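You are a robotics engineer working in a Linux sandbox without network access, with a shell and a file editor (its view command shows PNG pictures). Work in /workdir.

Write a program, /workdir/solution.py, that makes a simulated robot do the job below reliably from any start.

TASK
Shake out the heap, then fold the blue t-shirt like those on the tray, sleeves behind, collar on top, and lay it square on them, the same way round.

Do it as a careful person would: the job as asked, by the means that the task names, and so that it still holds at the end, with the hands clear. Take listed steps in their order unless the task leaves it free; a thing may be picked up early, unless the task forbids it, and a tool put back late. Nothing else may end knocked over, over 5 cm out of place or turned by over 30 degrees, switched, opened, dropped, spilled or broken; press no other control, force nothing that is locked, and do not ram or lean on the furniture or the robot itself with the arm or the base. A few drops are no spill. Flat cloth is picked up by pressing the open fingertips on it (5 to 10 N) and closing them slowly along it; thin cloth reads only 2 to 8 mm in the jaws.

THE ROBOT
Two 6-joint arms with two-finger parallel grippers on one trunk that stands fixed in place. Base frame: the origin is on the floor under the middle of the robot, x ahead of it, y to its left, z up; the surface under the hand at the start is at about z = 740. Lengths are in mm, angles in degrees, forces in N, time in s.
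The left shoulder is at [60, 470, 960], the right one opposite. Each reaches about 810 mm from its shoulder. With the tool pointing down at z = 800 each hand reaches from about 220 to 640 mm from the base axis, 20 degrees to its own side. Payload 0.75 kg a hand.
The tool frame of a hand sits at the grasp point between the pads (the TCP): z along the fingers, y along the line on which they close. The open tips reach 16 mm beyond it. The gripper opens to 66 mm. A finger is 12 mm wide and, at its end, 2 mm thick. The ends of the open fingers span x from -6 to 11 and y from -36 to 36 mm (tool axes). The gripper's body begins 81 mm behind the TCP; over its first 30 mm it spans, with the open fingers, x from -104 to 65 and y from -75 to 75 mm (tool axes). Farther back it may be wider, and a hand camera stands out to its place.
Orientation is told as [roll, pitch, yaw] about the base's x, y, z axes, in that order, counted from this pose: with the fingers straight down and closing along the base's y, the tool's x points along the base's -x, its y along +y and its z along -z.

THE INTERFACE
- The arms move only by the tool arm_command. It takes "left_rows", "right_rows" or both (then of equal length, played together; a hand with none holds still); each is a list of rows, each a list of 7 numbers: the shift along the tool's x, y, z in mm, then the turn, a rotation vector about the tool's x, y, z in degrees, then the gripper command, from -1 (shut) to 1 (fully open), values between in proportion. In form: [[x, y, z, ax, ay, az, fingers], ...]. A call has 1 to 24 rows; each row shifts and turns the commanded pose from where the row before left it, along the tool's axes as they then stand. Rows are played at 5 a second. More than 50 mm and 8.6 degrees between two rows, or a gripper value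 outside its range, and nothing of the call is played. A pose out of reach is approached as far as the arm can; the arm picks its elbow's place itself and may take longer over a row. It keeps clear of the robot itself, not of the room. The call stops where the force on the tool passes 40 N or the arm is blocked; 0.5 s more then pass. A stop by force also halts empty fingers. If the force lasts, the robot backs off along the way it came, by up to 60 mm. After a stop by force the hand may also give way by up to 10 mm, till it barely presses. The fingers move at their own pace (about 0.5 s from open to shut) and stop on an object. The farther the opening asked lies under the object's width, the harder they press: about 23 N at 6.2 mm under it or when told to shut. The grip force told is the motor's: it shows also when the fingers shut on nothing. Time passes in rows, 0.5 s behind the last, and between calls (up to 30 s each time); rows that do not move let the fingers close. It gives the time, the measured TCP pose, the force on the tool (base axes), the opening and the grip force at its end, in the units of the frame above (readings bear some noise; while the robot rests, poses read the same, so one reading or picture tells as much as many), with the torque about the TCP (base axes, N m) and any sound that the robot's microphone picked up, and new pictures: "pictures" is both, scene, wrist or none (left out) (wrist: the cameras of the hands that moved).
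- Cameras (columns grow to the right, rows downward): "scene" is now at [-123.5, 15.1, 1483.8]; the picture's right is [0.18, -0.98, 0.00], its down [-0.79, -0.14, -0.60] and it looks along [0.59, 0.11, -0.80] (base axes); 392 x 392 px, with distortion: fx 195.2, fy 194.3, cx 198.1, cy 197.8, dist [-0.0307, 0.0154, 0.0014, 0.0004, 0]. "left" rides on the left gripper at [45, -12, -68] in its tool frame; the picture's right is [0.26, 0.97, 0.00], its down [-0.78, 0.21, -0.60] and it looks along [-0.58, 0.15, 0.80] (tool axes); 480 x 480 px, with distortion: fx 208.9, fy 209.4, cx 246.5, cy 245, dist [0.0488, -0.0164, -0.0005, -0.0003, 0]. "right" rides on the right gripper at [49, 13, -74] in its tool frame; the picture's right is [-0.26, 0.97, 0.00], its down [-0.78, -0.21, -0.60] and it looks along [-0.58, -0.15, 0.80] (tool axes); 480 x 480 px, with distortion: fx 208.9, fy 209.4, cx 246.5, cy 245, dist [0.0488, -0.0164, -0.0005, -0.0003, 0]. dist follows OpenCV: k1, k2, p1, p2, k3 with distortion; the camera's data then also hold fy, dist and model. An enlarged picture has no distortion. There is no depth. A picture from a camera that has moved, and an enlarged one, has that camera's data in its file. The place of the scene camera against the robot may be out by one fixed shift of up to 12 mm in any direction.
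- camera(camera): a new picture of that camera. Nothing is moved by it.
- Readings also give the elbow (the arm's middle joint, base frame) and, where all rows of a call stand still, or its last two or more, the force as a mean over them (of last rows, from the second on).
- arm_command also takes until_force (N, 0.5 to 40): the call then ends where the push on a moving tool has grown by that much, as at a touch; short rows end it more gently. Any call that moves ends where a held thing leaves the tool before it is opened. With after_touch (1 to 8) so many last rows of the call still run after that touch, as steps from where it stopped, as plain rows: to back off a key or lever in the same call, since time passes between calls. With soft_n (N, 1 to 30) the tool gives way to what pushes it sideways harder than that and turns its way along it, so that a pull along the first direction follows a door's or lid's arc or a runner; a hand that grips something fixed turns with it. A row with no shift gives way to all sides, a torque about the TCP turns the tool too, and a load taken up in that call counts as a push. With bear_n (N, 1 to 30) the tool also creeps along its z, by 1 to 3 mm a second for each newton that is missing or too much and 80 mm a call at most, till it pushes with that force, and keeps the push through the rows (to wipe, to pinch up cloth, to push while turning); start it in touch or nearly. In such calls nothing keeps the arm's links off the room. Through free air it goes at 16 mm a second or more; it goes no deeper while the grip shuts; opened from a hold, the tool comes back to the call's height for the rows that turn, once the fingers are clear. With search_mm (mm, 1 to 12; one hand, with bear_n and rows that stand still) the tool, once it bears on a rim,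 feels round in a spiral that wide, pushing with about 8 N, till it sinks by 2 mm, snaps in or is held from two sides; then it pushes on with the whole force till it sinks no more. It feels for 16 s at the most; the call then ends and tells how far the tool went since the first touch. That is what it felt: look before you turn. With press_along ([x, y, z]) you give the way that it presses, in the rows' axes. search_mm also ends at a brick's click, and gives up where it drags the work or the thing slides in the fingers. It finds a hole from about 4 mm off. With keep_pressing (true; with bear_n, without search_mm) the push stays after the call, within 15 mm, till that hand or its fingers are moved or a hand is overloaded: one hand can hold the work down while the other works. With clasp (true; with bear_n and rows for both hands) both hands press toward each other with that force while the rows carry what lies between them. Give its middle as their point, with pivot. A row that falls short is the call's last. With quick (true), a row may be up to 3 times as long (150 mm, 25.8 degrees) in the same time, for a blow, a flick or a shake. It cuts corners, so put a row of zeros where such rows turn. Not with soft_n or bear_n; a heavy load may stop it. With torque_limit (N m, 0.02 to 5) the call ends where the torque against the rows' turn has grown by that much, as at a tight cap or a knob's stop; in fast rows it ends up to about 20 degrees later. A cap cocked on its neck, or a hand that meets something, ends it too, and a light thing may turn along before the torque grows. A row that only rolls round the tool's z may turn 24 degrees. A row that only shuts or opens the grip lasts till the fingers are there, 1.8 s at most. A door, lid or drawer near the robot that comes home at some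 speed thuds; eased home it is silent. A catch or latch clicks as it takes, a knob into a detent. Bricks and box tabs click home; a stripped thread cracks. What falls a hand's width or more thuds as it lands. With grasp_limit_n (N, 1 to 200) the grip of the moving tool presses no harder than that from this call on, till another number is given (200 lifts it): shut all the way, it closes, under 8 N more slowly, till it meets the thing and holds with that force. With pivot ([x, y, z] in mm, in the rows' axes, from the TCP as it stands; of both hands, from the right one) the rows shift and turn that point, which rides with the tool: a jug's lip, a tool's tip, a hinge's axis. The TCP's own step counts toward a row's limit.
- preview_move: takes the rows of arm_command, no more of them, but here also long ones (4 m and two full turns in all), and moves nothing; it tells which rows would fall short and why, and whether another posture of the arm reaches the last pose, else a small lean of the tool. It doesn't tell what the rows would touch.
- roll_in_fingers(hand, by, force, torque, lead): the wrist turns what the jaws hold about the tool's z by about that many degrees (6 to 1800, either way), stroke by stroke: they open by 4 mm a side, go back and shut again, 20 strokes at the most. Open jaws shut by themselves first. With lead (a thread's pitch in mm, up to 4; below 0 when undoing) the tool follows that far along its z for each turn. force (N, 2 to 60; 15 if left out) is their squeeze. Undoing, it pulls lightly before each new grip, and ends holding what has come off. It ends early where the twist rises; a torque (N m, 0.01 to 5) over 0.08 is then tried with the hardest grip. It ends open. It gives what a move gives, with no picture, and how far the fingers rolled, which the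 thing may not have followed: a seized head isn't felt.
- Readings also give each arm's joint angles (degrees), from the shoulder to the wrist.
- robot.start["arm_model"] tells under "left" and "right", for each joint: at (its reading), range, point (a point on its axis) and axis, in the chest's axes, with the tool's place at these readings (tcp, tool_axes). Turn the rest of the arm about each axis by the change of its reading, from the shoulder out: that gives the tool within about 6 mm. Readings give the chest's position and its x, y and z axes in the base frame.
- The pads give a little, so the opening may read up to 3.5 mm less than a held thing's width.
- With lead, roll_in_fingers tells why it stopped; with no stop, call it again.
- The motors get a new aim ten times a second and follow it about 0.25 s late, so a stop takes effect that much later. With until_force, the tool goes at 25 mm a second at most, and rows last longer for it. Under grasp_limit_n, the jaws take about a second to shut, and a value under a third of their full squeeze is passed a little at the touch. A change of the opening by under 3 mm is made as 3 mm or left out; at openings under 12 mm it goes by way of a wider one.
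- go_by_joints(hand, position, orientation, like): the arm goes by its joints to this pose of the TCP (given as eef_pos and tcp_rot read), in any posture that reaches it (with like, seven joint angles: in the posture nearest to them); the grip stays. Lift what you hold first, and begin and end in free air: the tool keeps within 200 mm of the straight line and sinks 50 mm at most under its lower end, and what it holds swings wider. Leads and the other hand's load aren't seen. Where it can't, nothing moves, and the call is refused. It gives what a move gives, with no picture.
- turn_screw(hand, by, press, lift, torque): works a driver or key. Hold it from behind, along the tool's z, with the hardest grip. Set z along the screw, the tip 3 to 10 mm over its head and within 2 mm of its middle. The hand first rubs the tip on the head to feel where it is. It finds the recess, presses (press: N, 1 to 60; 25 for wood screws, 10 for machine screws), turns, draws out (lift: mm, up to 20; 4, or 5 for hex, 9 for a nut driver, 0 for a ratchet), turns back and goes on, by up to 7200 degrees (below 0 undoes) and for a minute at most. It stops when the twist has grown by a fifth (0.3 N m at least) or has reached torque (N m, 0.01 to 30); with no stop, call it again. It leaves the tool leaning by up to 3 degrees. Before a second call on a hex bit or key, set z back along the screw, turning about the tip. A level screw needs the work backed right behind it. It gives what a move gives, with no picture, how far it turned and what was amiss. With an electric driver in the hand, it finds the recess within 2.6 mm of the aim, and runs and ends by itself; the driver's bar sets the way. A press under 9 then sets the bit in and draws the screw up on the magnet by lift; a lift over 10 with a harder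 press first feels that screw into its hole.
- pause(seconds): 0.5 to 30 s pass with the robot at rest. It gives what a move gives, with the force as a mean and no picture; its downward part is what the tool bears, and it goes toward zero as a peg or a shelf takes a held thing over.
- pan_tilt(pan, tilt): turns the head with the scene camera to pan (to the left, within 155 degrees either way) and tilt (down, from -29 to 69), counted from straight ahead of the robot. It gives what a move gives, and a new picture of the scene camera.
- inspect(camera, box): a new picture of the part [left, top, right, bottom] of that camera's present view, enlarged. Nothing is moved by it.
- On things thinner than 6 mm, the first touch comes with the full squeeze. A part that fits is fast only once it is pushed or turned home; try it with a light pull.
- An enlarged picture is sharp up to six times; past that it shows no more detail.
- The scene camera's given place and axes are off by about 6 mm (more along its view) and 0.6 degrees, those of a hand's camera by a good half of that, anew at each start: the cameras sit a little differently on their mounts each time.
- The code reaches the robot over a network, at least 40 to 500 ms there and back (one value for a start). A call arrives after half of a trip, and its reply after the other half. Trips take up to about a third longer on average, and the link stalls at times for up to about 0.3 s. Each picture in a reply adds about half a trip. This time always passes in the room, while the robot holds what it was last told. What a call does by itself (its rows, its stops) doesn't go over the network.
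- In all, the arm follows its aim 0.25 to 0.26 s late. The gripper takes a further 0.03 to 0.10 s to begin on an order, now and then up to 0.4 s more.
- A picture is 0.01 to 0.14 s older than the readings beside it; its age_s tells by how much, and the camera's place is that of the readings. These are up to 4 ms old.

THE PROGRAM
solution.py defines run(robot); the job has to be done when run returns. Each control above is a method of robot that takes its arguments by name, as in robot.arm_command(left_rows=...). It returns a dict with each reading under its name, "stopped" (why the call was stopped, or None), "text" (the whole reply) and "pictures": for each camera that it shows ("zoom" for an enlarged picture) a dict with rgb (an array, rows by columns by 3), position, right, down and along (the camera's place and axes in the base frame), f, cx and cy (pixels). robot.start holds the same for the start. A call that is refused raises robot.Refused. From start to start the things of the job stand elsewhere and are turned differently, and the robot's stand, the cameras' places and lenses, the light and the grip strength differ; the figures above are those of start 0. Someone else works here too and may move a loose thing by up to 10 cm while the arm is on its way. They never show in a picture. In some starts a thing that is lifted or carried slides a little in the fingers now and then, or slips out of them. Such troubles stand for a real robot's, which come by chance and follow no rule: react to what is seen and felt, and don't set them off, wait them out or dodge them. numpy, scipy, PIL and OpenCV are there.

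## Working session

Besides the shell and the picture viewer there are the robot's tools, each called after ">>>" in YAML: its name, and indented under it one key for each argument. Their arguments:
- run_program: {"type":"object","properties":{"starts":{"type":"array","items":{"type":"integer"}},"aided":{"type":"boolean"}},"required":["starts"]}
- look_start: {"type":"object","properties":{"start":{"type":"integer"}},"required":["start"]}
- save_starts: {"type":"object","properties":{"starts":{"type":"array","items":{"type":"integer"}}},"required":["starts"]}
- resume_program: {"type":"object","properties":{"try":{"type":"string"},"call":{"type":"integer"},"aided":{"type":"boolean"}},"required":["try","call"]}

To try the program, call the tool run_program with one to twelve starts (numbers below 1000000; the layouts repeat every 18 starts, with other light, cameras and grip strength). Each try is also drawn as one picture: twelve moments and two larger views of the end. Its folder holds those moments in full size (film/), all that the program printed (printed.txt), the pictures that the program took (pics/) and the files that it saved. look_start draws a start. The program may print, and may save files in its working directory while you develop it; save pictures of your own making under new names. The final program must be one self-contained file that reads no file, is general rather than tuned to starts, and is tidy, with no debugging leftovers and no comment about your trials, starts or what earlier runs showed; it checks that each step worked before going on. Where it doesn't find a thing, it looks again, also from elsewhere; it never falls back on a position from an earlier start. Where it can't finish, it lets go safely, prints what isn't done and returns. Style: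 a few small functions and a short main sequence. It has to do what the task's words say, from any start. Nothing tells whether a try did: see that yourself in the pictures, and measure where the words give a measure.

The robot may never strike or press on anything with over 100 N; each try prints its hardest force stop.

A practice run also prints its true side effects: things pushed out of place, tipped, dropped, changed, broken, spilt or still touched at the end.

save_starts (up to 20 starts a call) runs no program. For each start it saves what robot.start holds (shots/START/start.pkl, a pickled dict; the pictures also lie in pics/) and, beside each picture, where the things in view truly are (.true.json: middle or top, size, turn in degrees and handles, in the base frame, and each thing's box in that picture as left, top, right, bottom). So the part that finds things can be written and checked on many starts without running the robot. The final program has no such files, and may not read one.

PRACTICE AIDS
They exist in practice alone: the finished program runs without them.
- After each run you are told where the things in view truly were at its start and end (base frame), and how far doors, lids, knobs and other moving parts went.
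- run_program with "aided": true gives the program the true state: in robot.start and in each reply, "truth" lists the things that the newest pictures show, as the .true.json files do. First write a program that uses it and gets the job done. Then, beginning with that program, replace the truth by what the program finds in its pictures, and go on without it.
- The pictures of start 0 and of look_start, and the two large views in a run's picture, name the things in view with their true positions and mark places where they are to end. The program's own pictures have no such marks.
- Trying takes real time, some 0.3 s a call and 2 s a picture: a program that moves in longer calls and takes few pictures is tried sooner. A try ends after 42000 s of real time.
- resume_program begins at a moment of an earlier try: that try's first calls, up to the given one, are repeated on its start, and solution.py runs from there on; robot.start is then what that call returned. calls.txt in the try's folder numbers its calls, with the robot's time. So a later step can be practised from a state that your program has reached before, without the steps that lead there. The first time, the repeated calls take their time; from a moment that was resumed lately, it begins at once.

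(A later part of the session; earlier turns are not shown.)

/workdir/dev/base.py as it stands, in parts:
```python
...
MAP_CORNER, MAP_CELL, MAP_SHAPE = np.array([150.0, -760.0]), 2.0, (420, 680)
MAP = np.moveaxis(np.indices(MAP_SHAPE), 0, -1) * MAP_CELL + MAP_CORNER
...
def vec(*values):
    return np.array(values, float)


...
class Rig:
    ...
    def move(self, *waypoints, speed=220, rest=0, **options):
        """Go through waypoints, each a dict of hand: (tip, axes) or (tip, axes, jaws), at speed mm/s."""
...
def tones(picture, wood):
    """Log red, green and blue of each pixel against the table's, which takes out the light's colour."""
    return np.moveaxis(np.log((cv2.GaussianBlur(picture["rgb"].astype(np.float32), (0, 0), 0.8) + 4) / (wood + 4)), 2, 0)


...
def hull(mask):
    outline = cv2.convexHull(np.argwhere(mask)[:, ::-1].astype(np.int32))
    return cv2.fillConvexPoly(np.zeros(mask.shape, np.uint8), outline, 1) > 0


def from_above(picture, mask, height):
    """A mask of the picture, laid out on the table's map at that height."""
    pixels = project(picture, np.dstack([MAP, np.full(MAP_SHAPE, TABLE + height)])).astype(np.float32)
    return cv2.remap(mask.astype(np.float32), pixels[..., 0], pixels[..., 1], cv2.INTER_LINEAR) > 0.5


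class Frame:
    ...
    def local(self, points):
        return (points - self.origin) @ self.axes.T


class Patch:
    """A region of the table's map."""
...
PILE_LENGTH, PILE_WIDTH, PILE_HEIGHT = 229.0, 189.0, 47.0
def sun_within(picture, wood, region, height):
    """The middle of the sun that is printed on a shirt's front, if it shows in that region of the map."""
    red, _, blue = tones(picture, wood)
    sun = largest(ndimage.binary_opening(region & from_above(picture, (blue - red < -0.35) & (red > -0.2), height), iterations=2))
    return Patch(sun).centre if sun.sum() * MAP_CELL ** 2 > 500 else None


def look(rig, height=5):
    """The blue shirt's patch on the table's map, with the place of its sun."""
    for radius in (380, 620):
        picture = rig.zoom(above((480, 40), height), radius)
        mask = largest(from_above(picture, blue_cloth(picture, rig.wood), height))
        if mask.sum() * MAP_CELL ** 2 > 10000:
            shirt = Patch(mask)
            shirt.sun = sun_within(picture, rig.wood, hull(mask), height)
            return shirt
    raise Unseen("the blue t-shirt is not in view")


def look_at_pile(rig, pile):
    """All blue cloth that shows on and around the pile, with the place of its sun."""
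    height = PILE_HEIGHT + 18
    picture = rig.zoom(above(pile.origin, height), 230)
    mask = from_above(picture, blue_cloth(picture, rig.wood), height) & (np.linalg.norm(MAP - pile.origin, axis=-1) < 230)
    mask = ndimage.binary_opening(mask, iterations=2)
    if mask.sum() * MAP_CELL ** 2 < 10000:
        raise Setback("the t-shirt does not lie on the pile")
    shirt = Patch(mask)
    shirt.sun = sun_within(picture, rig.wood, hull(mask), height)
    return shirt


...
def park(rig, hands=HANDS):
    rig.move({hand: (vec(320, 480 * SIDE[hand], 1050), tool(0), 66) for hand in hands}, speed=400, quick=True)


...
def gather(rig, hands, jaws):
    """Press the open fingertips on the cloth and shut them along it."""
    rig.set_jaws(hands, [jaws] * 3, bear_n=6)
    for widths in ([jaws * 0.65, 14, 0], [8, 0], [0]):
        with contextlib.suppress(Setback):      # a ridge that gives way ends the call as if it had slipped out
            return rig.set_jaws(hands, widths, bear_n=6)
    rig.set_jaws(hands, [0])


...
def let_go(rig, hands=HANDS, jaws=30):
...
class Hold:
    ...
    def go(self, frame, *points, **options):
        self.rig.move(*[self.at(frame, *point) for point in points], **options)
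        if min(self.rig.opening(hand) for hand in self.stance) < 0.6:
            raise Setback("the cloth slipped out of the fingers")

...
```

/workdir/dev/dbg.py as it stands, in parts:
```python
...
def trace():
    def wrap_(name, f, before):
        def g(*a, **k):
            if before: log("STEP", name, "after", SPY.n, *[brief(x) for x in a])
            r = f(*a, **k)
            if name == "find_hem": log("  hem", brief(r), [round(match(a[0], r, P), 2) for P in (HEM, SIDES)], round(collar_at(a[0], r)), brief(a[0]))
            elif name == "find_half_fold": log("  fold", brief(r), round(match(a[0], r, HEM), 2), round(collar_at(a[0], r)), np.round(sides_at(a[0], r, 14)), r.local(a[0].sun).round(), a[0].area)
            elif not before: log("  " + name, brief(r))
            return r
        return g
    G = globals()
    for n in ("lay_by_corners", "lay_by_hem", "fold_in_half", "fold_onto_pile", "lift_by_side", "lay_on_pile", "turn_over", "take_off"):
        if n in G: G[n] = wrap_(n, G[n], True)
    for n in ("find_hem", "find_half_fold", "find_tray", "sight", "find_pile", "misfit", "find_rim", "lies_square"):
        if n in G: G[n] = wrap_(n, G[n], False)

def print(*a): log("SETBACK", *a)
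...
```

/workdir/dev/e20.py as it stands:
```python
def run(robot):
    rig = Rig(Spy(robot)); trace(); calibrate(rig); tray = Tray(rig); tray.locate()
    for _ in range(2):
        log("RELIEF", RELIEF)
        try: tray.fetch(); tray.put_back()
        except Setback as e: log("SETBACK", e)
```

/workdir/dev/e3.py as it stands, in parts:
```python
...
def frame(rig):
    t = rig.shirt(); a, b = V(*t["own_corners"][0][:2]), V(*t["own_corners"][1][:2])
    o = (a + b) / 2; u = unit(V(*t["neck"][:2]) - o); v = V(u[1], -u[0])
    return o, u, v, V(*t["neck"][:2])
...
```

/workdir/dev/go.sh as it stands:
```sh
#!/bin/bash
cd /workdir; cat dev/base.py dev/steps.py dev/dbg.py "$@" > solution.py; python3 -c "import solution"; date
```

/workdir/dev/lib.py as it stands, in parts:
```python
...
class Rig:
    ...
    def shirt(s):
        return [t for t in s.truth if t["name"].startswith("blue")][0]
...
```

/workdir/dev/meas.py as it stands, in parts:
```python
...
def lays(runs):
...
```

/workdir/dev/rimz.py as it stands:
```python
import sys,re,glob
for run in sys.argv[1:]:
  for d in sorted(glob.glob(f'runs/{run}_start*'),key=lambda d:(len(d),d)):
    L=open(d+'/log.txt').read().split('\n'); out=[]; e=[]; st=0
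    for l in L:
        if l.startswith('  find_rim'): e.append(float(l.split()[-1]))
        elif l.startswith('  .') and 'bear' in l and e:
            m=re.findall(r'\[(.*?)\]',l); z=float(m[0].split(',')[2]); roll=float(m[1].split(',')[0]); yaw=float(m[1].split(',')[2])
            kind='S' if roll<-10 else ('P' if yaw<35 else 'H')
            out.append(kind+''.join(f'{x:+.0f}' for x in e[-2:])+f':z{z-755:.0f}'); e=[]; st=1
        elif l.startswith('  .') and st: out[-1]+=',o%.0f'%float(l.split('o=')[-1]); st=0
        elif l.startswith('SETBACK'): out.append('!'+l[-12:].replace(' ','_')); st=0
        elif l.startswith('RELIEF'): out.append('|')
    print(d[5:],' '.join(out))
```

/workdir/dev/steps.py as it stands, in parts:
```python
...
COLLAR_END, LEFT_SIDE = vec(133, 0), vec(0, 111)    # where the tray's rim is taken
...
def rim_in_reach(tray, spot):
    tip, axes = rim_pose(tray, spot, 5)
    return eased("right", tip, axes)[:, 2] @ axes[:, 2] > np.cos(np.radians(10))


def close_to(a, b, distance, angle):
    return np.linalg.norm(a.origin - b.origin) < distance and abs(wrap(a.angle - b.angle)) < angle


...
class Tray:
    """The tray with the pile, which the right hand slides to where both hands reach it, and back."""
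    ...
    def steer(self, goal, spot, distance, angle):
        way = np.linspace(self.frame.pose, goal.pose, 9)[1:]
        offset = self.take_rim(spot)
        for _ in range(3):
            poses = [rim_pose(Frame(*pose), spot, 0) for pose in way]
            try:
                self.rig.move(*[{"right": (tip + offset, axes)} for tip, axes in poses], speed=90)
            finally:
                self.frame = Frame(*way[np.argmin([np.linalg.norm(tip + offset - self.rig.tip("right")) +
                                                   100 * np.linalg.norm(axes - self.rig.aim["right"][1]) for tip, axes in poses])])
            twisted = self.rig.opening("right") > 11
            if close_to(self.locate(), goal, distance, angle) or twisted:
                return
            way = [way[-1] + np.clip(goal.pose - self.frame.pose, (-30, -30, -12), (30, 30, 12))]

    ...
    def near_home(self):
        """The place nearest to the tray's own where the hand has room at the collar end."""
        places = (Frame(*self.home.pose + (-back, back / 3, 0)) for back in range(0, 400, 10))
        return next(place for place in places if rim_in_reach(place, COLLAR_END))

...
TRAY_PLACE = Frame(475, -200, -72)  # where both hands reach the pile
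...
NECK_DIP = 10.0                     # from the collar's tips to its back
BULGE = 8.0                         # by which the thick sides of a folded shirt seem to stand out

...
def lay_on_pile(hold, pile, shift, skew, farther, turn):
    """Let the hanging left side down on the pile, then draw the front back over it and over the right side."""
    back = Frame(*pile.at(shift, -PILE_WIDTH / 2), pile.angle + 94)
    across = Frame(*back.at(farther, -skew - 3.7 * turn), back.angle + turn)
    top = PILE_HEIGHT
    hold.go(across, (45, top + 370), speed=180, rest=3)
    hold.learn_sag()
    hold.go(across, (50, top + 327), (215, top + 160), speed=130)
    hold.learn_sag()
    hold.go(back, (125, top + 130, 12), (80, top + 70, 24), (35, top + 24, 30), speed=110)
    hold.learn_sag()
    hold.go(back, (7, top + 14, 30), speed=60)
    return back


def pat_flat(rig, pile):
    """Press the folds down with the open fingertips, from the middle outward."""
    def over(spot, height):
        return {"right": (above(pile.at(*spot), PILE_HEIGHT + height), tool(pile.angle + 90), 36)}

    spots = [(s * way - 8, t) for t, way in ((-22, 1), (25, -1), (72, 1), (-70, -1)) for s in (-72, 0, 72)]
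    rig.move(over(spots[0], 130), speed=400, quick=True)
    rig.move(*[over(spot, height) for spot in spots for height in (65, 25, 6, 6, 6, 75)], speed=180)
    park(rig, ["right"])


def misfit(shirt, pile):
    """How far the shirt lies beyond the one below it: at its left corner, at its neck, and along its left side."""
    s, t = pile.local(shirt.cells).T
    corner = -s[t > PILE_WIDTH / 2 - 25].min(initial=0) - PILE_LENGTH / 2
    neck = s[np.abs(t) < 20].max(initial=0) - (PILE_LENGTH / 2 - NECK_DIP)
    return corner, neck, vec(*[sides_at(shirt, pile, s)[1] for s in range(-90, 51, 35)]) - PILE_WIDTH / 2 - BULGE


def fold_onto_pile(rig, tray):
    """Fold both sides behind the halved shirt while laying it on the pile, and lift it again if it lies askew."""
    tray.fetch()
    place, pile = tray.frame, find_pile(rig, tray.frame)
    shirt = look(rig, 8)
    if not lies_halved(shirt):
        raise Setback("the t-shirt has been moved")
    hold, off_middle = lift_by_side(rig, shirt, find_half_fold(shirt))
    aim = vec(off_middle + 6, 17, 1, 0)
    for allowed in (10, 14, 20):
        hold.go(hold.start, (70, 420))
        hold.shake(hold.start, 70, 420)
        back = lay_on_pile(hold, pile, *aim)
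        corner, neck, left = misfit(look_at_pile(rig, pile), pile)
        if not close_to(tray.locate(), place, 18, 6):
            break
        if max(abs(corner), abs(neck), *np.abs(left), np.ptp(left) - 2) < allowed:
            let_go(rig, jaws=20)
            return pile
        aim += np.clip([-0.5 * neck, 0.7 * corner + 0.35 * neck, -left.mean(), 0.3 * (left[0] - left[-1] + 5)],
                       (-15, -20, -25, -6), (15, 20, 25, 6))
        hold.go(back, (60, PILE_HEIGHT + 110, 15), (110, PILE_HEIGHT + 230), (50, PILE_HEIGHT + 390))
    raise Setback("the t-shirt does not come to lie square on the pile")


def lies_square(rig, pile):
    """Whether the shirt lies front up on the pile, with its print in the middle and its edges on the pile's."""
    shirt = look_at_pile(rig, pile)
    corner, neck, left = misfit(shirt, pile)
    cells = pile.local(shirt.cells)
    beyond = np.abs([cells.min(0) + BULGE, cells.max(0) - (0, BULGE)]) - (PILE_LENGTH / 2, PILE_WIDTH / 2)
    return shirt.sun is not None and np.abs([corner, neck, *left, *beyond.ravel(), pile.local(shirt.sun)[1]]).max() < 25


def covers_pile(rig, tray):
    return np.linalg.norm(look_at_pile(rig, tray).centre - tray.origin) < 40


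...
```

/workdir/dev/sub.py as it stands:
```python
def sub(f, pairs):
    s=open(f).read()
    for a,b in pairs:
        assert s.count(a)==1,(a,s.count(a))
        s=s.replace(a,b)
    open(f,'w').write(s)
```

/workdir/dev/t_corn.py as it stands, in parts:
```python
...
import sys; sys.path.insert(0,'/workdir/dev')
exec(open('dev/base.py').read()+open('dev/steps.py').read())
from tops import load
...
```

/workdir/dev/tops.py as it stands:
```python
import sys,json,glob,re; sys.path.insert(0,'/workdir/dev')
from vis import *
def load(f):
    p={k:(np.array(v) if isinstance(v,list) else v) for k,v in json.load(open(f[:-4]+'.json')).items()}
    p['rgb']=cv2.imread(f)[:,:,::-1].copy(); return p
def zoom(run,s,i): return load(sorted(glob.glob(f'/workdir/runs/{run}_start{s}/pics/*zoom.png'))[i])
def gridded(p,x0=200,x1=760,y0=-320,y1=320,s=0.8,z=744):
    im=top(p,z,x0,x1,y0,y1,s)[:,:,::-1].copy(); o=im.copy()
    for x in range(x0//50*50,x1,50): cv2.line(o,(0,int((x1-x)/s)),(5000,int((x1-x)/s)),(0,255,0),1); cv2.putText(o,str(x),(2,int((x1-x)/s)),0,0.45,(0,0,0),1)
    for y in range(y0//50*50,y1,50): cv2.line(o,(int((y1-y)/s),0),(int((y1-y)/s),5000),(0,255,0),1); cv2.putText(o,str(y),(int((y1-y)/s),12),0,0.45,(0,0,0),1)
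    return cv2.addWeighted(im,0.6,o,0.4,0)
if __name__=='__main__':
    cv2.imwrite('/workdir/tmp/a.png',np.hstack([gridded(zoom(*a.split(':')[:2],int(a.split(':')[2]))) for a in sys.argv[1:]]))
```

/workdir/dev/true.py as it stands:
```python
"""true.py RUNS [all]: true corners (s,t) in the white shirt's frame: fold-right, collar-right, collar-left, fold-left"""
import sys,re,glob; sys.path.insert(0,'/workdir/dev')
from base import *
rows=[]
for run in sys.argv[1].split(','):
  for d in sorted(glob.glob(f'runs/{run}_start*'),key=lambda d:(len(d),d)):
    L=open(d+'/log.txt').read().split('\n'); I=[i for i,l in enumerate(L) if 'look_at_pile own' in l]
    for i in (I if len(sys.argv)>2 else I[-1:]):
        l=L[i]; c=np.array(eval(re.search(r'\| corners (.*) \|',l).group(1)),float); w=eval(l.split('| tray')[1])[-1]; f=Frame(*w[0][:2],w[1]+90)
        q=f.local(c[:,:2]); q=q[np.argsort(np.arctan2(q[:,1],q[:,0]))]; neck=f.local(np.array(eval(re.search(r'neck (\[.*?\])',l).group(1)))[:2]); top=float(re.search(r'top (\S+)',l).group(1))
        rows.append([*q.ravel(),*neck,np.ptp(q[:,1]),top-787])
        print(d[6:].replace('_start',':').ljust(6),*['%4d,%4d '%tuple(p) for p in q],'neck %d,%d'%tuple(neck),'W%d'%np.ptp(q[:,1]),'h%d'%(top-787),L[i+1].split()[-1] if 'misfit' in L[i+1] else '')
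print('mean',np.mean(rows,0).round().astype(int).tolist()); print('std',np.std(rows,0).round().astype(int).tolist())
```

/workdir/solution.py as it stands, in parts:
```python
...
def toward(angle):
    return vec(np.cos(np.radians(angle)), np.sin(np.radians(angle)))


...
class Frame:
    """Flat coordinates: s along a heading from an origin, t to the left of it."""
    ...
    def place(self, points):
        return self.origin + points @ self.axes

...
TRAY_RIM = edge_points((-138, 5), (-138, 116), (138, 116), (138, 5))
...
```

```bash
cd /workdir && python3 - <<'E'
import sys; sys.path.insert(0,'dev')
from sub import sub
sub('dev/base.py', [
('''def look_at_pile(rig, pile):
    """All blue cloth that shows on and around the pile, with the place of its sun."""
    height = PILE_HEIGHT + 18
''','''def look_at_pile(rig, pile, thickness):
    """All blue cloth that shows on and around the pile, with the places of its sun and of dark creases."""
    height = PILE_HEIGHT + thickness
'''),
('''    shirt = Patch(mask)
    shirt.sun = sun_within(picture, rig.wood, hull(mask), height)
    return shirt


def find_hem''','''    shirt, green = Patch(mask), tones(picture, rig.wood)[1]
    shirt.sun = sun_within(picture, rig.wood, hull(mask), height)
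    shirt.creases = MAP[from_above(picture, ndimage.grey_closing(green, 13) - green > 0.2, height) & (shirt.depths > 5)]
    return shirt


def find_hem'''),
])
E
cat > dev/notch.py <<'E'
import sys; sys.path.insert(0,'/workdir/dev')
from meas import *
out=[]
for name,pile,rigs in lays(sys.argv[1]):
    for k,rig in enumerate(rigs[:-1] if int(name[:3])>=29 else rigs):
        try: sh=look_at_pile(rig,pile,18)
        except Setback: continue
        s,t=pile.local(sh.creases).T
        out.append((name[1:]+'@'+str(k),np.sum((t>45)&(np.abs(s+10)<55))))
o=sorted(out,key=lambda r:-r[1]); print(len(o),*['%s=%.0f'%r for r in o[:24]])
E
python3 dev/notch.py 026,027,028,029; cat dev/limit.py; cat dev/dry.sh dev/e13.py
```

```text
116 29:36@1=209 28:26@0=197 28:16@1=154 29:36@2=146 29:36@0=130 29:53@1=104 29:53@0=83 28:16@2=74 28:22@1=72 27:21@0=33 28:22@0=32 27:23@1=26 28:19@2=26 28:35@0=23 27:23@0=20 26:1@0=19 28:19@1=18 28:35@1=12 29:41@0=12 29:45@1=11 28:19@0=10 29:52@0=9 28:0@1=8 26:13@0=7

_next, T0 = next_step, time.time()
def next_step(rig, tray, history):
    if time.time() - T0 > 4500: look(rig); log("GIVEUP time"); return True
    return _next(rig, tray, history)
#!/bin/bash
cd /workdir; dev/go.sh $1 >/dev/null; python3 dev/fake.py 013 6 2,3,4,6,6 2 2>&1 | tail -400| cut -c1-130 | sed 's/\. */ /g; s/  */ /g' | awk '{k=$1 $2; if ($1=="CLOSE"||$1=="DECK") k=$1; if ($1=="JOINT"||$1=="CLOSE"||$1=="DECK") {if(n[k]++%4==0) print} else {delete n; print}}'
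def run(robot):
    rig = Rig(Spy(robot)); trace(); calibrate(rig)
    for v in (1,):
        fold_in_half(rig, {"left": (vec(450, 155), 0), "right": (vec(450, -135), 0)})
    for h, xy in (("left", vec(450, 150)), ("right", vec(475, -200))):
        log("--put", h); pinch(rig, {h: (xy,)}); put_down(rig)
    for c in ((0, 17, 0, 0), (0, 37, 25, 6)):
        fold = HALF_PLACE; pinch(rig, {"left": (fold.at(17, -98), fold.angle + 90, 40), "right": (fold.at(165, -101), fold.angle + 90, -18)}, jaws=56); log(rig.stance)
        hold = Hold(rig); hold.gap += 8; hold.go(hold.start, (35, 130), (70, 400)); back = lay_on_pile(hold, TRAY_PLACE, *c)
        hold.go(back, (60, PILE_HEIGHT + 110, 15), (110, PILE_HEIGHT + 230), (50, PILE_HEIGHT + 390)); hold.go(hold.start, (70, 420)); hold.shake(hold.start, 70, 420); let_go(rig)
```

```bash
cd /workdir && python3 - <<'E'
import sys; sys.path.insert(0,'dev')
from sub import sub
sub('dev/steps.py', [
('hold.go(back, (7, top + 14, 30), speed=60)','hold.go(back, (11, top + 14, 30), speed=60)'),
('aim = vec(off_middle + 6, 17, 1, 0)','aim = vec(off_middle + 6, 17, 0, 0)'),
('for allowed in (10, 14, 20):','for allowed, creases in ((10, 60), (12, 60), (15, 200), (20, np.inf)):'),
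('''        corner, neck, left = misfit(look_at_pile(rig, pile), pile)
''','''        shirt = look_at_pile(rig, pile, LOOSE)
        corner, neck, left = misfit(shirt, pile)
'''),
('''np.ptp(left) - 2) < allowed:
            let_go(rig, jaws=20)
            return pile
''','''np.ptp(left) - 2) < allowed and creased_area(shirt, pile) < creases:
            let_go(rig, jaws=20)
            pat_flat(rig, pile)
            return pile
'''),
('''def fold_onto_pile(rig, tray):''','''def creased_area(shirt, pile):
    s, t = pile.local(shirt.creases).T
    return np.sum((t > 45) & (np.abs(s + 10) < 55)) * MAP_CELL ** 2


def fold_onto_pile(rig, tray):'''),
('''    shirt = look_at_pile(rig, pile)
''','''    shirt = look_at_pile(rig, pile, FLAT)
'''),
('look_at_pile(rig, tray).centre','look_at_pile(rig, tray, FLAT).centre'),
('''BULGE = 8.0 ''','''LOOSE, FLAT = 18.0, 10.0            # how high the folded shirt's edges stand before and after patting
BULGE = 8.0 '''),
])
E
sed -n '/^def fold_onto_pile/,/^def covers/p' dev/steps.py
```

```text
def fold_onto_pile(rig, tray):
    """Fold both sides behind the halved shirt while laying it on the pile, and lift it again if it lies askew."""
    tray.fetch()
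    place, pile = tray.frame, find_pile(rig, tray.frame)
    shirt = look(rig, 8)
    if not lies_halved(shirt):
        raise Setback("the t-shirt has been moved")
    hold, off_middle = lift_by_side(rig, shirt, find_half_fold(shirt))
    aim = vec(off_middle + 6, 17, 0, 0)
    for allowed, creases in ((10, 60), (12, 60), (15, 200), (20, np.inf)):
        hold.go(hold.start, (70, 420))
        hold.shake(hold.start, 70, 420)
        back = lay_on_pile(hold, pile, *aim)
        shirt = look_at_pile(rig, pile, LOOSE)
        corner, neck, left = misfit(shirt, pile)
        if not close_to(tray.locate(), place, 18, 6):
            break
        if max(abs(corner), abs(neck), *np.abs(left), np.ptp(left) - 2) < allowed and creased_area(shirt, pile) < creases:
            let_go(rig, jaws=20)
            pat_flat(rig, pile)
            return pile
        aim += np.clip([-0.5 * neck, 0.7 * corner + 0.35 * neck, -left.mean(), 0.3 * (left[0] - left[-1] + 5)],
                       (-15, -20, -25, -6), (15, 20, 25, 6))
        hold.go(back, (60, PILE_HEIGHT + 110, 15), (110, PILE_HEIGHT + 230), (50, PILE_HEIGHT + 390))
    raise Setback("the t-shirt does not come to lie square on the pile")


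def lies_square(rig, pile):
    """Whether the shirt lies front up on the pile, with its print in the middle and its edges on the pile's."""
    shirt = look_at_pile(rig, pile, FLAT)
    corner, neck, left = misfit(shirt, pile)
    cells = pile.local(shirt.cells)
    beyond = np.abs([cells.min(0) + BULGE, cells.max(0) - (0, BULGE)]) - (PILE_LENGTH / 2, PILE_WIDTH / 2)
    return shirt.sun is not None and np.abs([corner, neck, *left, *beyond.ravel(), pile.local(shirt.sun)[1]]).max() < 25


def covers_pile(rig, tray):
```

```bash
cd /workdir && python3 - <<'E'
import sys; sys.path.insert(0,'dev')
from sub import sub
sub('dev/steps.py', [
('''    rig.move(*[over(spot, height) for spot in spots for height in (65, 25, 6, 6, 6, 75)], speed=180)
    park(rig, ["right"])
''','''    with contextlib.suppress(Setback):
        rig.move(*[over(spot, height) for spot in spots for height in (65, 25, 6, 6, 6, 75)], speed=180)
    let_go(rig, ["right"], 36)
'''),
])
sub('dev/dbg.py',[('"misfit", "find_rim"','"misfit", "creased_area", "find_rim"'),('"turn_over", "take_off")','"turn_over", "take_off", "pat_flat")')])
sub('dev/limit.py',[('4500','9000')])
E
cp dev/base.py dev/base_035.py; cp dev/steps.py dev/steps_035.py; cat dev/st.sh; bash dev/go.sh dev/limit.py
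```

```text
#!/bin/bash
python3 - $1 <<'PY'
import sys,re,glob,itertools
for d in sorted(glob.glob(f'/workdir/runs/{sys.argv[1]}_start*'),key=lambda d:int(re.findall(r'start(\d+)',d)[0])):
    ev=[]
    for l in open(d+'/log.txt'):
        w=l.split()
        if l.startswith('STEP') and w[1]!='lay_on_pile': ev.append((re.sub('lay_by_|fold_in_|fold_onto_|_by_side|lay_','',w[1]),w[3]))
        elif l.startswith(('SETBACK','GIVEUP','  misfit')): ev.append(('['+re.sub(r'SETBACK|Trying again:|misfit|a move was cut short|; the commanded.*|stopped in|the |[\[\]]','',l).strip()[:44]+']',''))
    out=[]
    for k,g in itertools.groupby(ev,key=lambda e:e[0]):
        g=list(g); out.append(k+('@'+g[0][1] if g[0][1] else '')+(f'x{len(g)}' if len(g)>1 else ''))
    print(d.split('start')[1]+':',' '.join(out)[:420])
PY
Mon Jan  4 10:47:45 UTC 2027
```

>>> run_program:
  starts: [54,55,56,57,58,59,60,61,62,63,64,65]
  aided: true

```text
start 54: the program ran to its end; ended at 294 s after 149 calls; force stops 0; side effects: none; picture: runs/035_start54/film.png
truly, at the start (base frame, mm): blue t-shirt middle [459.0, 52.0, 774.0], its own corners (two of the hem, then the upper outer ends) [[384.0, 78.0, 741.0], [453.0, 58.0, 741.0], [461.0, -58.0, 741.0], [442.0, 143.0, 741.0]], the middle of its top edge [529.0, -6.0, 748.0], 20% lying open; folded white t-shirt middle [306.0, -467.0, 776.0], turned -101.0 degrees; folded yellow t-shirt middle [316.0, -470.0, 755.0], turned -103.0 degrees; linen tray middle [312.0, -463.0, 746.0], turned -102.0 degrees
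truly, at the end (base frame, mm): blue t-shirt middle [300.0, -460.0, 796.0], its own corners (two of the hem, then the upper outer ends) [[376.0, -457.0, 788.0], [393.0, -505.0, 788.0], [324.0, -432.0, 796.0], [301.0, -476.0, 788.0]], the middle of its top edge [412.0, -481.0, 788.0], 31% lying open; folded white t-shirt middle [304.0, -468.0, 776.0], turned -98.0 degrees; folded yellow t-shirt middle [314.0, -470.0, 755.0], turned -101.0 degrees; linen tray middle [309.0, -464.0, 746.0], turned -100.0 degrees

start 55: the program ran to its end; ended at 257 s after 122 calls; force stops 0; side effects: none; picture: runs/035_start55/film.png
truly, at the start (base frame, mm): blue t-shirt middle [443.0, -81.0, 774.0], its own corners (two of the hem, then the upper outer ends) [[365.0, -66.0, 741.0], [436.0, -76.0, 741.0], [462.0, -190.0, 741.0], [412.0, 7.0, 741.0]], the middle of its top edge [521.0, -128.0, 748.0], 20% lying open
truly, at the end (base frame, mm): blue t-shirt middle [447.0, -556.0, 796.0], its own corners (two of the hem, then the upper outer ends) [[521.0, -504.0, 788.0], [525.0, -587.0, 796.0], [461.0, -516.0, 796.0], [456.0, -567.0, 791.0]], the middle of its top edge [558.0, -516.0, 788.0], 31% lying open; folded white t-shirt middle [455.0, -548.0, 776.0], turned -68.0 degrees; folded yellow t-shirt middle [462.0, -544.0, 755.0], turned -71.0 degrees; linen tray middle [458.0, -542.0, 746.0], turned -69.0 degrees

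start 56: the program ran to its end; ended at 301 s after 155 calls; force stops 0; side effects: none; picture: runs/035_start56/film.png
truly, at the start (base frame, mm): blue t-shirt middle [443.0, -104.0, 774.0], its own corners (two of the hem, then the upper outer ends) [[363.0, -98.0, 741.0], [435.0, -100.0, 741.0], [472.0, -210.0, 741.0], [402.0, -20.0, 741.0]], the middle of its top edge [525.0, -143.0, 748.0], 20% lying open; folded white t-shirt middle [350.0, -544.0, 776.0], turned -81.0 degrees; folded yellow t-shirt middle [361.0, -532.0, 755.0], turned -84.0 degrees; linen tray middle [354.0, -538.0, 746.0], turned -83.0 degrees
truly, at the end (base frame, mm): blue t-shirt middle [339.0, -553.0, 797.0], its own corners (two of the hem, then the upper outer ends) [[423.0, -520.0, 788.0], [412.0, -596.0, 794.0], [373.0, -513.0, 796.0], [368.0, -556.0, 791.0]], the middle of its top edge [457.0, -537.0, 788.0], 31% lying open; folded white t-shirt middle [350.0, -553.0, 776.0], turned -79.0 degrees; folded yellow t-shirt middle [361.0, -541.0, 755.0], turned -82.0 degrees; linen tray middle [354.0, -547.0, 746.0], turned -81.0 degrees

start 57: the program ran to its end; ended at 252 s after 147 calls; force stops 0; side effects: none; picture: runs/035_start57/film.png
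truly, at the start (base frame, mm): blue t-shirt middle [464.0, 125.0, 774.0], its own corners (two of the hem, then the upper outer ends) [[386.0, 106.0, 741.0], [455.0, 127.0, 741.0], [526.0, 34.0, 741.0], [398.0, 192.0, 741.0]], the middle of its top edge [554.0, 115.0, 748.0], 20% lying open
truly, at the end (base frame, mm): blue t-shirt middle [417.0, -441.0, 797.0], its own corners (two of the hem, then the upper outer ends) [[485.0, -417.0, 788.0], [493.0, -444.0, 792.0], [428.0, -391.0, 794.0], [444.0, -449.0, 791.0]], the middle of its top edge [538.0, -397.0, 788.0], 32% lying open; folded white t-shirt middle [439.0, -445.0, 776.0], turned -63.0 degrees; folded yellow t-shirt middle [446.0, -439.0, 755.0], turned -66.0 degrees; linen tray middle [441.0, -438.0, 746.0], turned -65.0 degrees

start 58: the program ran to its end; ended at 328 s after 238 calls; force stops 0; side effects: none; picture: runs/035_start58/film.png
truly, at the start (base frame, mm): blue t-shirt middle [392.0, 70.0, 774.0], its own corners (two of the hem, then the upper outer ends) [[314.0, 86.0, 741.0], [385.0, 75.0, 741.0], [409.0, -39.0, 741.0], [363.0, 159.0, 741.0]], the middle of its top edge [469.0, 21.0, 748.0], 20% lying open
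truly, at the end (base frame, mm): blue t-shirt middle [447.0, -393.0, 797.0], its own corners (two of the hem, then the upper outer ends) [[521.0, -383.0, 788.0], [546.0, -415.0, 788.0], [449.0, -353.0, 797.0], [458.0, -404.0, 788.0]], the middle of its top edge [562.0, -385.0, 791.0], 29% lying open; folded white t-shirt middle [462.0, -394.0, 776.0], turned -86.0 degrees; folded yellow t-shirt middle [472.0, -392.0, 755.0], turned -88.0 degrees; linen tray middle [466.0, -390.0, 746.0], turned -87.0 degrees

start 59: the program ran to its end; ended at 260 s after 174 calls; force stops 0; side effects: none; picture: runs/035_start59/film.png
truly, at the start (base frame, mm): blue t-shirt middle [372.0, 30.0, 774.0], its own corners (two of the hem, then the upper outer ends) [[293.0, 18.0, 741.0], [364.0, 33.0, 741.0], [427.0, -65.0, 741.0], [313.0, 103.0, 741.0]], the middle of its top edge [461.0, 13.0, 748.0], 20% lying open
truly, at the end (base frame, mm): blue t-shirt middle [384.0, -447.0, 796.0], its own corners (two of the hem, then the upper outer ends) [[447.0, -400.0, 788.0], [480.0, -490.0, 796.0], [414.0, -417.0, 796.0], [395.0, -462.0, 788.0]], the middle of its top edge [502.0, -422.0, 788.0], 32% lying open; folded white t-shirt middle [390.0, -449.0, 776.0], turned -80.0 degrees; folded yellow t-shirt middle [401.0, -438.0, 755.0], turned -82.0 degrees; linen tray middle [394.0, -443.0, 746.0], turned -81.0 degrees

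start 60: the program ran to its end; ended at 399 s after 278 calls; force stops 0; side effects: none; picture: runs/035_start60/film.png
truly, at the start (base frame, mm): blue t-shirt middle [496.0, 59.0, 774.0], its own corners (two of the hem, then the upper outer ends) [[418.0, 42.0, 741.0], [487.0, 61.0, 741.0], [555.0, -33.0, 741.0], [433.0, 128.0, 741.0]], the middle of its top edge [586.0, 46.0, 748.0], 20% lying open
truly, at the end (base frame, mm): blue t-shirt middle [486.0, -408.0, 796.0], its own corners (two of the hem, then the upper outer ends) [[565.0, -375.0, 788.0], [566.0, -431.0, 790.0], [489.0, -381.0, 795.0], [519.0, -431.0, 788.0]], the middle of its top edge [601.0, -377.0, 788.0], 31% lying open; folded white t-shirt middle [498.0, -410.0, 776.0], turned -78.0 degrees; folded yellow t-shirt middle [508.0, -398.0, 755.0], turned -81.0 degrees; linen tray middle [502.0, -405.0, 746.0], turned -79.0 degrees

start 61: the program ran to its end; ended at 195 s after 124 calls; force stops 0; side effects: none; picture: runs/035_start61/film.png
truly, at the start (base frame, mm): blue t-shirt middle [368.0, 77.0, 774.0], its own corners (two of the hem, then the upper outer ends) [[288.0, 75.0, 741.0], [360.0, 81.0, 741.0], [409.0, -25.0, 741.0], [318.0, 157.0, 741.0]], the middle of its top edge [454.0, 48.0, 748.0], 20% lying open; folded white t-shirt middle [385.0, -469.0, 776.0], turned -82.0 degrees; folded yellow t-shirt middle [395.0, -464.0, 755.0], turned -85.0 degrees; linen tray middle [390.0, -464.0, 746.0], turned -83.0 degrees
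truly, at the end (base frame, mm): blue t-shirt middle [372.0, -469.0, 797.0], its own corners (two of the hem, then the upper outer ends) [[451.0, -444.0, 788.0], [443.0, -513.0, 796.0], [388.0, -446.0, 801.0], [381.0, -486.0, 795.0]], the middle of its top edge [488.0, -449.0, 788.0], 30% lying open; folded white t-shirt middle [381.0, -470.0, 776.0], turned -82.0 degrees; folded yellow t-shirt middle [391.0, -464.0, 755.0], turned -85.0 degrees; linen tray middle [385.0, -464.0, 746.0], turned -83.0 degrees

start 62: the program ran to its end; ended at 273 s after 175 calls; force stops 0; side effects: none; picture: runs/035_start62/film.png
truly, at the start (base frame, mm): blue t-shirt middle [412.0, 107.0, 774.0], its own corners (two of the hem, then the upper outer ends) [[345.0, 62.0, 741.0], [403.0, 106.0, 741.0], [501.0, 43.0, 741.0], [327.0, 148.0, 741.0]], the middle of its top edge [500.0, 128.0, 748.0], 20% lying open; folded white t-shirt middle [360.0, -420.0, 776.0], turned -86.0 degrees; folded yellow t-shirt middle [370.0, -419.0, 755.0], turned -89.0 degrees; linen tray middle [365.0, -416.0, 746.0], turned -88.0 degrees
truly, at the end (base frame, mm): blue t-shirt middle [360.0, -404.0, 797.0], its own corners (two of the hem, then the upper outer ends) [[425.0, -424.0, 788.0], [453.0, -434.0, 788.0], [379.0, -362.0, 802.0], [384.0, -432.0, 788.0]], the middle of its top edge [476.0, -419.0, 786.0], 29% lying open; folded white t-shirt middle [360.0, -406.0, 776.0], turned -91.0 degrees; folded yellow t-shirt middle [371.0, -409.0, 755.0], turned -93.0 degrees; linen tray middle [365.0, -401.0, 746.0], turned -93.0 degrees

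start 63: the program ran to its end; ended at 302 s after 188 calls; force stops 0; side effects: none; picture: runs/035_start63/film.png
truly, at the start (base frame, mm): blue t-shirt middle [386.0, -59.0, 774.0], its own corners (two of the hem, then the upper outer ends) [[306.0, -57.0, 741.0], [378.0, -55.0, 741.0], [422.0, -163.0, 741.0], [341.0, 23.0, 741.0]], the middle of its top edge [470.0, -93.0, 748.0], 20% lying open
truly, at the end (base frame, mm): blue t-shirt middle [338.0, -536.0, 796.0], its own corners (two of the hem, then the upper outer ends) [[402.0, -496.0, 788.0], [432.0, -551.0, 788.0], [338.0, -506.0, 796.0], [372.0, -534.0, 791.0]], the middle of its top edge [453.0, -500.0, 788.0], 32% lying open; folded white t-shirt middle [349.0, -535.0, 776.0], turned -70.0 degrees; folded yellow t-shirt middle [357.0, -524.0, 755.0], turned -73.0 degrees; linen tray middle [352.0, -529.0, 746.0], turned -71.0 degrees

start 64: the program ran to its end; ended at 264 s after 155 calls; force stops 0; side effects: none; picture: runs/035_start64/film.png
truly, at the start (base frame, mm): blue t-shirt middle [455.0, 83.0, 774.0], its own corners (two of the hem, then the upper outer ends) [[379.0, 60.0, 741.0], [447.0, 85.0, 741.0], [523.0, -3.0, 741.0], [386.0, 146.0, 741.0]], the middle of its top edge [546.0, 79.0, 748.0], 20% lying open; folded white t-shirt middle [463.0, -448.0, 776.0], turned -98.0 degrees; folded yellow t-shirt middle [473.0, -448.0, 755.0], turned -101.0 degrees; linen tray middle [469.0, -444.0, 746.0], turned -100.0 degrees
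truly, at the end (base frame, mm): blue t-shirt middle [456.0, -449.0, 797.0], its own corners (two of the hem, then the upper outer ends) [[566.0, -435.0, 788.0], [499.0, -542.0, 794.0], [491.0, -430.0, 797.0], [459.0, -460.0, 796.0]], the middle of its top edge [566.0, -453.0, 793.0], 29% lying open; folded white t-shirt middle [465.0, -447.0, 776.0], turned -95.0 degrees; folded yellow t-shirt middle [475.0, -449.0, 755.0], turned -98.0 degrees; linen tray middle [471.0, -442.0, 746.0], turned -96.0 degrees

start 65: the program ran to its end; ended at 276 s after 160 calls; force stops 0; side effects: none; picture: runs/035_start65/film.png
truly, at the start (base frame, mm): blue t-shirt middle [424.0, -12.0, 774.0], its own corners (two of the hem, then the upper outer ends) [[359.0, -58.0, 741.0], [415.0, -13.0, 741.0], [515.0, -74.0, 741.0], [339.0, 27.0, 741.0]], the middle of its top edge [512.0, 11.0, 748.0], 20% lying open; folded white t-shirt middle [463.0, -558.0, 776.0], turned -91.0 degrees; folded yellow t-shirt middle [473.0, -561.0, 755.0], turned -94.0 degrees; linen tray middle [468.0, -554.0, 746.0], turned -93.0 degrees
truly, at the end (base frame, mm): blue t-shirt middle [430.0, -555.0, 796.0], its own corners (two of the hem, then the upper outer ends) [[498.0, -531.0, 790.0], [496.0, -624.0, 793.0], [462.0, -524.0, 797.0], [478.0, -573.0, 788.0]], the middle of its top edge [551.0, -571.0, 788.0], 33% lying open; folded white t-shirt middle [442.0, -560.0, 776.0], turned -91.0 degrees; folded yellow t-shirt middle [452.0, -562.0, 755.0], turned -93.0 degrees; linen tray middle [447.0, -555.0, 746.0], turned -92.0 degrees
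```

```bash
cd /workdir; bash dev/st.sh 035; python3 dev/true.py 035; rm -f tmp/a.png; python3 dev/fin2.py 035 54,55,56,57,58,59,60,61,62,63,64,65 -2
```

```text
54: corners@7 hem@26 half@39 pile@52 lift@72 [28,-23,-12,-7,-4,-4,-3] [13,-11,-4,1,3,3,2] [-1,-3,8,7,7,4,1] pat_flat@106 [-3,5,13,13,11,10,10] [tray has been moved]
55: corners@7 hem@27 half@40 pile@53 lift@75 [-6,4,-3,-2,-1,-2,-4] pat_flat@91 [-2,8,2,4,5,6,3]
56: corners@7 [a pinch caught too little cloth] corners@20 hem@40 half@53 pile@66 lift@88 [7,-1,15,12,10,6,2] [-22,1,-22,-3,-4,5,8] [-6,2,-3,1,8,10,8] pat_flat@122 [-4,5,3,1,6,8,6]
57: corners@7 hem@26 half@39 pile@52 lift@74 [-4,-2,14,1,7,5,6] [-4,-1,7,9,6,8,8] pat_flat@99 [-2,4,9,4,6,4,8]
58: corners@7 hem@29 half@42 pile@55 lift@129 [-7,-1,-17,-11,-1,2,5] [5,-6,-10,-3,1,2,3] pat_flat@156 [8,4,-5,1,3,6,8]
59: corners@7 hem@28 half@41 pile@54 lift@76 [12,5,-2,-3,-3,-3,-4] [4,4,1,4,5,6,5] pat_flat@105 [3,12,4,8,9,9,11]
60: corners@7 hem@27 half@40 pile@53 lift@160 [7,-5,-6,-1,-1,0,2] [-5,-2,2,4,7,6,6] [2,-3,-1,1,3,5,6] pat_flat@194 [-1,6,0,6,8,8,9]
61: corners@7 hem@27 half@40 pile@53 lift@75 [1,1,-5,-3,0,1,1] pat_flat@91 [0,8,-3,2,4,4,4]
62: corners@7 hem@28 half@41 pile@54 lift@78 [9,-5,15,15,14,16,15] [-13,-3,-6,2,5,8,12] [-9,0,-6,-2,3,7,9] [-11,0,-10,0,2,1,1] pat_flat@121 [-17,7,-8,2,2,-1,-1]
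63: corners@7 hem@28 half@41 pile@54 lift@78 [-5,-8,-5,-3,-3,-2,-5] [-12,-5,1,2,2,4,7] [1,-5,-6,-4,1,3,4] pat_flat@112 [1,2,-1,1,4,6,9] [tray has been moved]
64: corners@7 hem@27 half@40 pile@53 lift@93 [-10,4,-7,-8,-5,-3,-2] pat_flat@109 [-4,5,-3,0,2,4,4]
65: corners@7 hem@27 half@40 pile@53 lift@91 [6,-9,-8,-6,-13,-9,-9] [-1,-2,13,4,6,4,0] [0,-2,-1,-1,0,1,-1] pat_flat@125 [4,4,3,6,4,5,7]
35:54  -100, -93    96, -94   101,  97   -95, 112  neck 108,2 W207 h26 
35:55  -103, -97    95,-104    90,  96  -102,  95  neck 107,-8 W200 h26 
35:56  -117, -85    92,-103    93,  99   -92, 101  neck 108,-4 W205 h31 
35:57  -121, -77    94, -90   101,  95   -90, 105  neck 110,-2 W196 h36 
35:58  -106, -96    95, -86    75,  99  -117,  87  neck 100,2 W195 h33 
35:59   -96,-101   106, -97    94, 103  -108,  95  neck 114,7 W205 h32 
35:60  -105,-101    97, -88    89, 108  -112,  95  neck 107,10 W210 h25 
35:61  -106, -89    99, -93    93, 100  -116,  78  neck 108,5 W194 h28 
35:62  -100, -81    97, -98   120,  68   -70, 105  neck 116,-10 W204 h28 
35:63  -110, -98    96, -90    98, 104  -107, 102  neck 109,-2 W202 h32 
35:64  -108, -93    86,-102   101,  88  -109,  88  neck 101,2 W191 h32 
35:65  -107, -89   101, -98    92, 110  -115,  95  neck 109,-9 W208 h29 
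mean [-107, -92, 97, -96, 96, 98, -103, 97, 109, -1, 202, 30]
std [7, 7, 5, 6, 10, 11, 13, 9, 4, 7, 6, 3]
```

View /workdir/tmp/a.png

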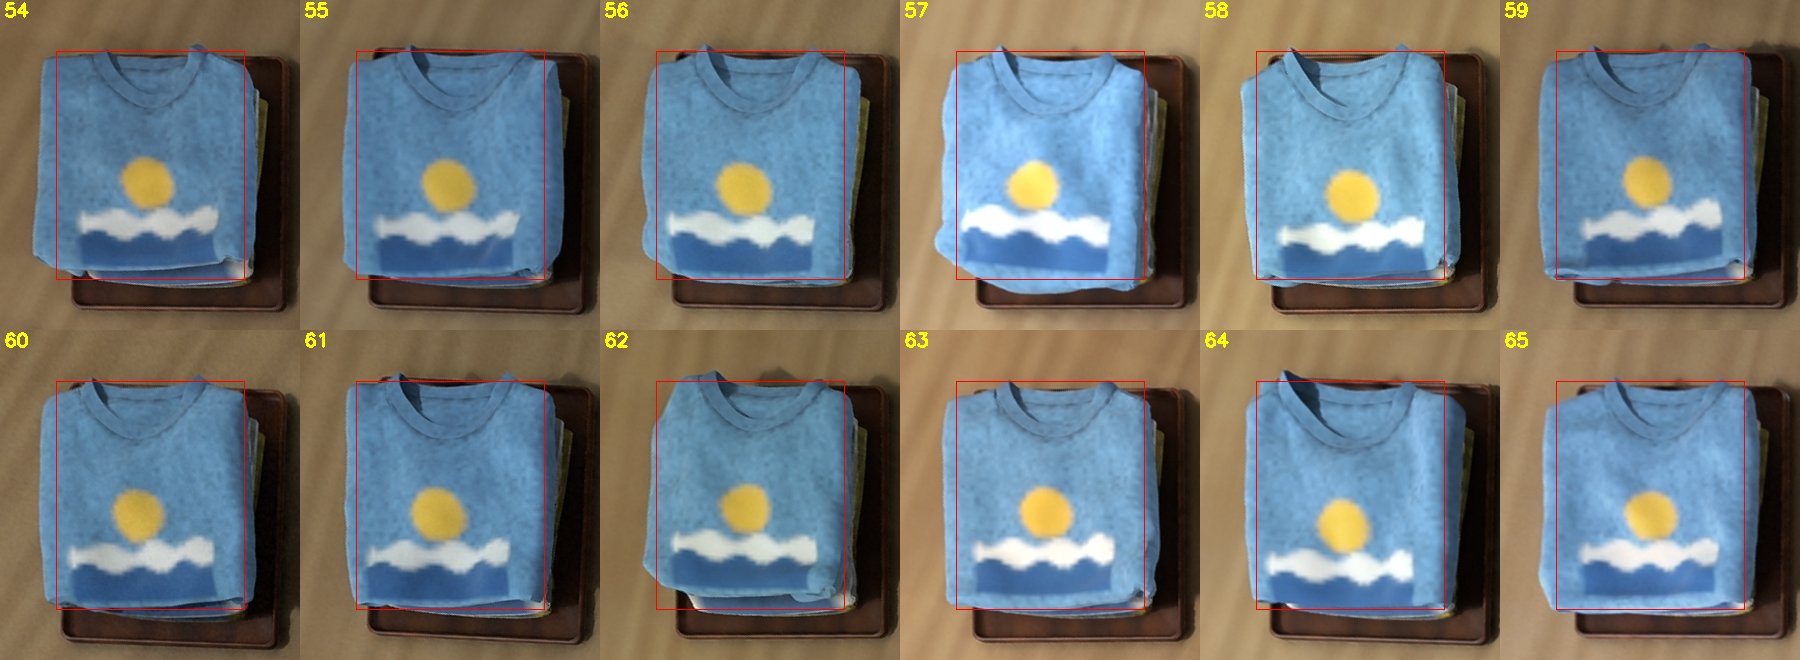

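```bash
cd /workdir; python3 dev/rimz.py 035; for s in 58 60; do echo $s; awk '/STEP fold_onto/,/STEP lift/' runs/035_start$s/log.txt | grep "find_tray F\|find_rim" | sed 's/  find_tray F//; s/  find_rim.*/|/' | tr -d ' ' | uniq | tr '\n' ' '; echo; done; grep -h "  fold F" runs/035_start*/log.txt | awk 'NR%4==0'; grep "STEP lay_on_pile\|misfit\|creased" runs/035_start62/log.txt
```

```text
035_start54 H+4+2:z4,o6 P-4-3:z6,o6 !s_been_moved
035_start55 H-5-7:z4,o7 P-19-12:z10,o6
035_start56 !little_cloth H-2-2:z6,o6 P-3-4:z5,o6
035_start57 H-1-2:z5,o6 P+1-2:z3,o7 H-4-4:z4,o6
035_start58 S+5+5:z6,o6 H-3-2:z5,o6 H-2-3:z4,o7 P+1+0:z4,o7 P+0-2:z4,o6 H-3-2:z4,o6 H-2-1:z4,o6 S+7+7:z6,o6
035_start59 H-2-1:z8,o6 P-3-7:z4,o7 H-5-5:z7,o6 H-3-2:z8,o6
035_start60 S+9+10:z5,o6 H-1-2:z3,o7 H+1-1:z2,o7 H+2-1:z2,o7 H+3+0:z2,o7 P+5+3:z3,o7 P+5+3:z2,o7 H+1+1:z2,o6 H+1+0:z2,o6 S+12+12:z5,o7
035_start61 H-12-13:z4,o7 P-4-5:z4,o7
035_start62 H-7-7:z6,o6 P-3-8:z2,o7 H-5-5:z6,o6
035_start63 H-6-6:z6,o7 P-6-8:z4,o7 !s_been_moved H-4-5:z5,o6 H-8-8:z6,o7
035_start64 S+14+12:z3,o7 H-2-3:z5,o6 P-7-4:z9,o6 S+15+13:z3,o7
035_start65 S+6+4:z4,o7 H-5-5:z5,o6 P-16-11:z10,o6
58
[473,-395,3] [470,-395,3] | [471,-395,3] | [429,-402,5] [414,-389,3] [417,-389,2] [417,-388,2] | [415,-387,2] | [426,-238,-43] | [427,-238,-43] | [429,-223,-49] [443,-195,-57] [443,-194,-58] | [444,-195,-57] | [449,-198,-61] [466,-202,-67] [465,-203,-68] [466,-204,-67] 
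60
[513,-409,11] | [513,-413,11] | [434,-403,14] [415,-390,9] [418,-391,8] [418,-392,8] | [419,-392,8] | [421,-236,-42] [420,-236,-42] | [420,-235,-41] | [422,-223,-46] [421,-223,-46] | [422,-223,-46] | [422,-223,-46] [435,-199,-54] | [435,-199,-54] | [437,-197,-57] [453,-200,-63] | [453,-200,-63] | [453,-199,-63] [453,-200,-64] [454,-200,-64] 
  fold F[443, 227, -69] 0.92 228 [-167.  167.] [81.  0.] 78936.0
  fold F[428, 235, -73] 0.97 229 [-165.  165.] [84.  2.] 81068.0
  fold F[437, 226, -73] 0.97 234 [-160.  159.] [84.  3.] 78456.0
  fold F[436, 221, -70] 0.92 230 [-160.  160.] [84.  2.] 76152.0
  fold F[430, 230, -73] 0.95 227 [-165.  165.] [77.  1.] 78312.0
  fold F[427, 223, -71] 0.92 236 [-164.  164.] [91.  1.] 80060.0
  fold F[432, 226, -72] 0.95 232 [-167.  167.] [83.  3.] 80928.0
  fold F[423, 223, -70] 0.95 227 [-170.  170.] [84. -0.] 80852.0
  fold F[435, 220, -68] 0.92 228 [-165.  165.] [80. -2.] 78032.0
  fold F[431, 220, -70] 0.94 229 [-161.  161.] [88. -1.] 74328.0
  fold F[431, 232, -73] 0.97 226 [-174.  174.] [78.  1.] 80112.0
  fold F[426, 224, -71] 0.92 232 [-163.  163.] [87.  1.] 76208.0
STEP lay_on_pile after 85 . F[469, -189, -76] -18.8 17.0 0.0 0.0
  misfit [9,-5,15,15,14,16,15]
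STEP lay_on_pile after 94 . F[469, -189, -76] -16.3 21.7 -14.8 1.3
  misfit [-13,-3,-6,2,5,8,12]
STEP lay_on_pile after 103 . F[469, -189, -76] -15.0 11.6 -19.0 -2.6
  misfit [-9,0,-6,-2,3,7,9]
  creased_area 232.0
STEP lay_on_pile after 112 . F[469, -189, -76] -14.9 5.1 -21.3 -5.7
  misfit [-11,0,-10,0,2,1,1]
  creased_area 0.0
  misfit [-17,7,-8,2,2,-1,-1]
```

```bash
cd /workdir && python3 - <<'E'
import sys; sys.path.insert(0,'dev')
from sub import sub
sub('dev/steps.py', [
('''def close_to(a, b, distance, angle):''','''def shunts(start, end, spot):
    """The tray's poses from start to end. It turns more easily while it slides, so it goes to and fro as it turns."""
    turn = abs(end[2] - start[2]) * (spot is COLLAR_END)
    way = np.linspace(start, end, 2 * int(turn / 18) + 3)[1:]
    for pose in way[::2]:
        ahead = min(6 * turn, 55) * vec(*toward(pose[2]), 0)
        pose += ahead if rim_in_reach(Frame(*pose + ahead), spot) else -ahead
    return way


def close_to(a, b, distance, angle):'''),
('way = np.linspace(self.frame.pose, goal.pose, 9)[1:]','way = shunts(self.frame.pose, goal.pose, spot)'),
('way = [way[-1] + np.clip(goal.pose - self.frame.pose, (-30, -30, -12), (30, 30, 12))]','way = shunts(way[-1], way[-1] + np.clip(goal.pose - self.frame.pose, (-30, -30, -12), (30, 30, 12)), spot)'),
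])
E
bash dev/go.sh dev/e20.py; python3 - <<'E'
import sys; sys.path.insert(0,'/workdir')
from solution import *
for h in [(335,-463,-12),(354,-538,7),(365,-416,2),(390,-464,7),(399,-450,11),(441,-438,25),(458,-542,21),(513,-409,11),(439,-383,31),(352,-529,19)]:
    t=Tray(None); t.home=Frame(*h); n=t.near_home()
    W=np.vstack([shunts(TRAY_PLACE.pose,n.pose,COLLAR_END),shunts(n.pose,n.pose+(0,0,12),COLLAR_END)])
    P=np.vstack([Frame(*p).place(TRAY_RIM) for p in W]); Q=np.vstack([Frame(*p).place(np.array([[-120,100],[-120,-100]])) for p in W])
    print(h,n.pose.round(),'tray',P.min(0).round(),P.max(0).round(),'pile x',Q[:,0].min().round(),'home tray ymin',t.home.place(TRAY_RIM)[:,1].min().round())
E
```

```text
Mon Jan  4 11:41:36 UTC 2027
```

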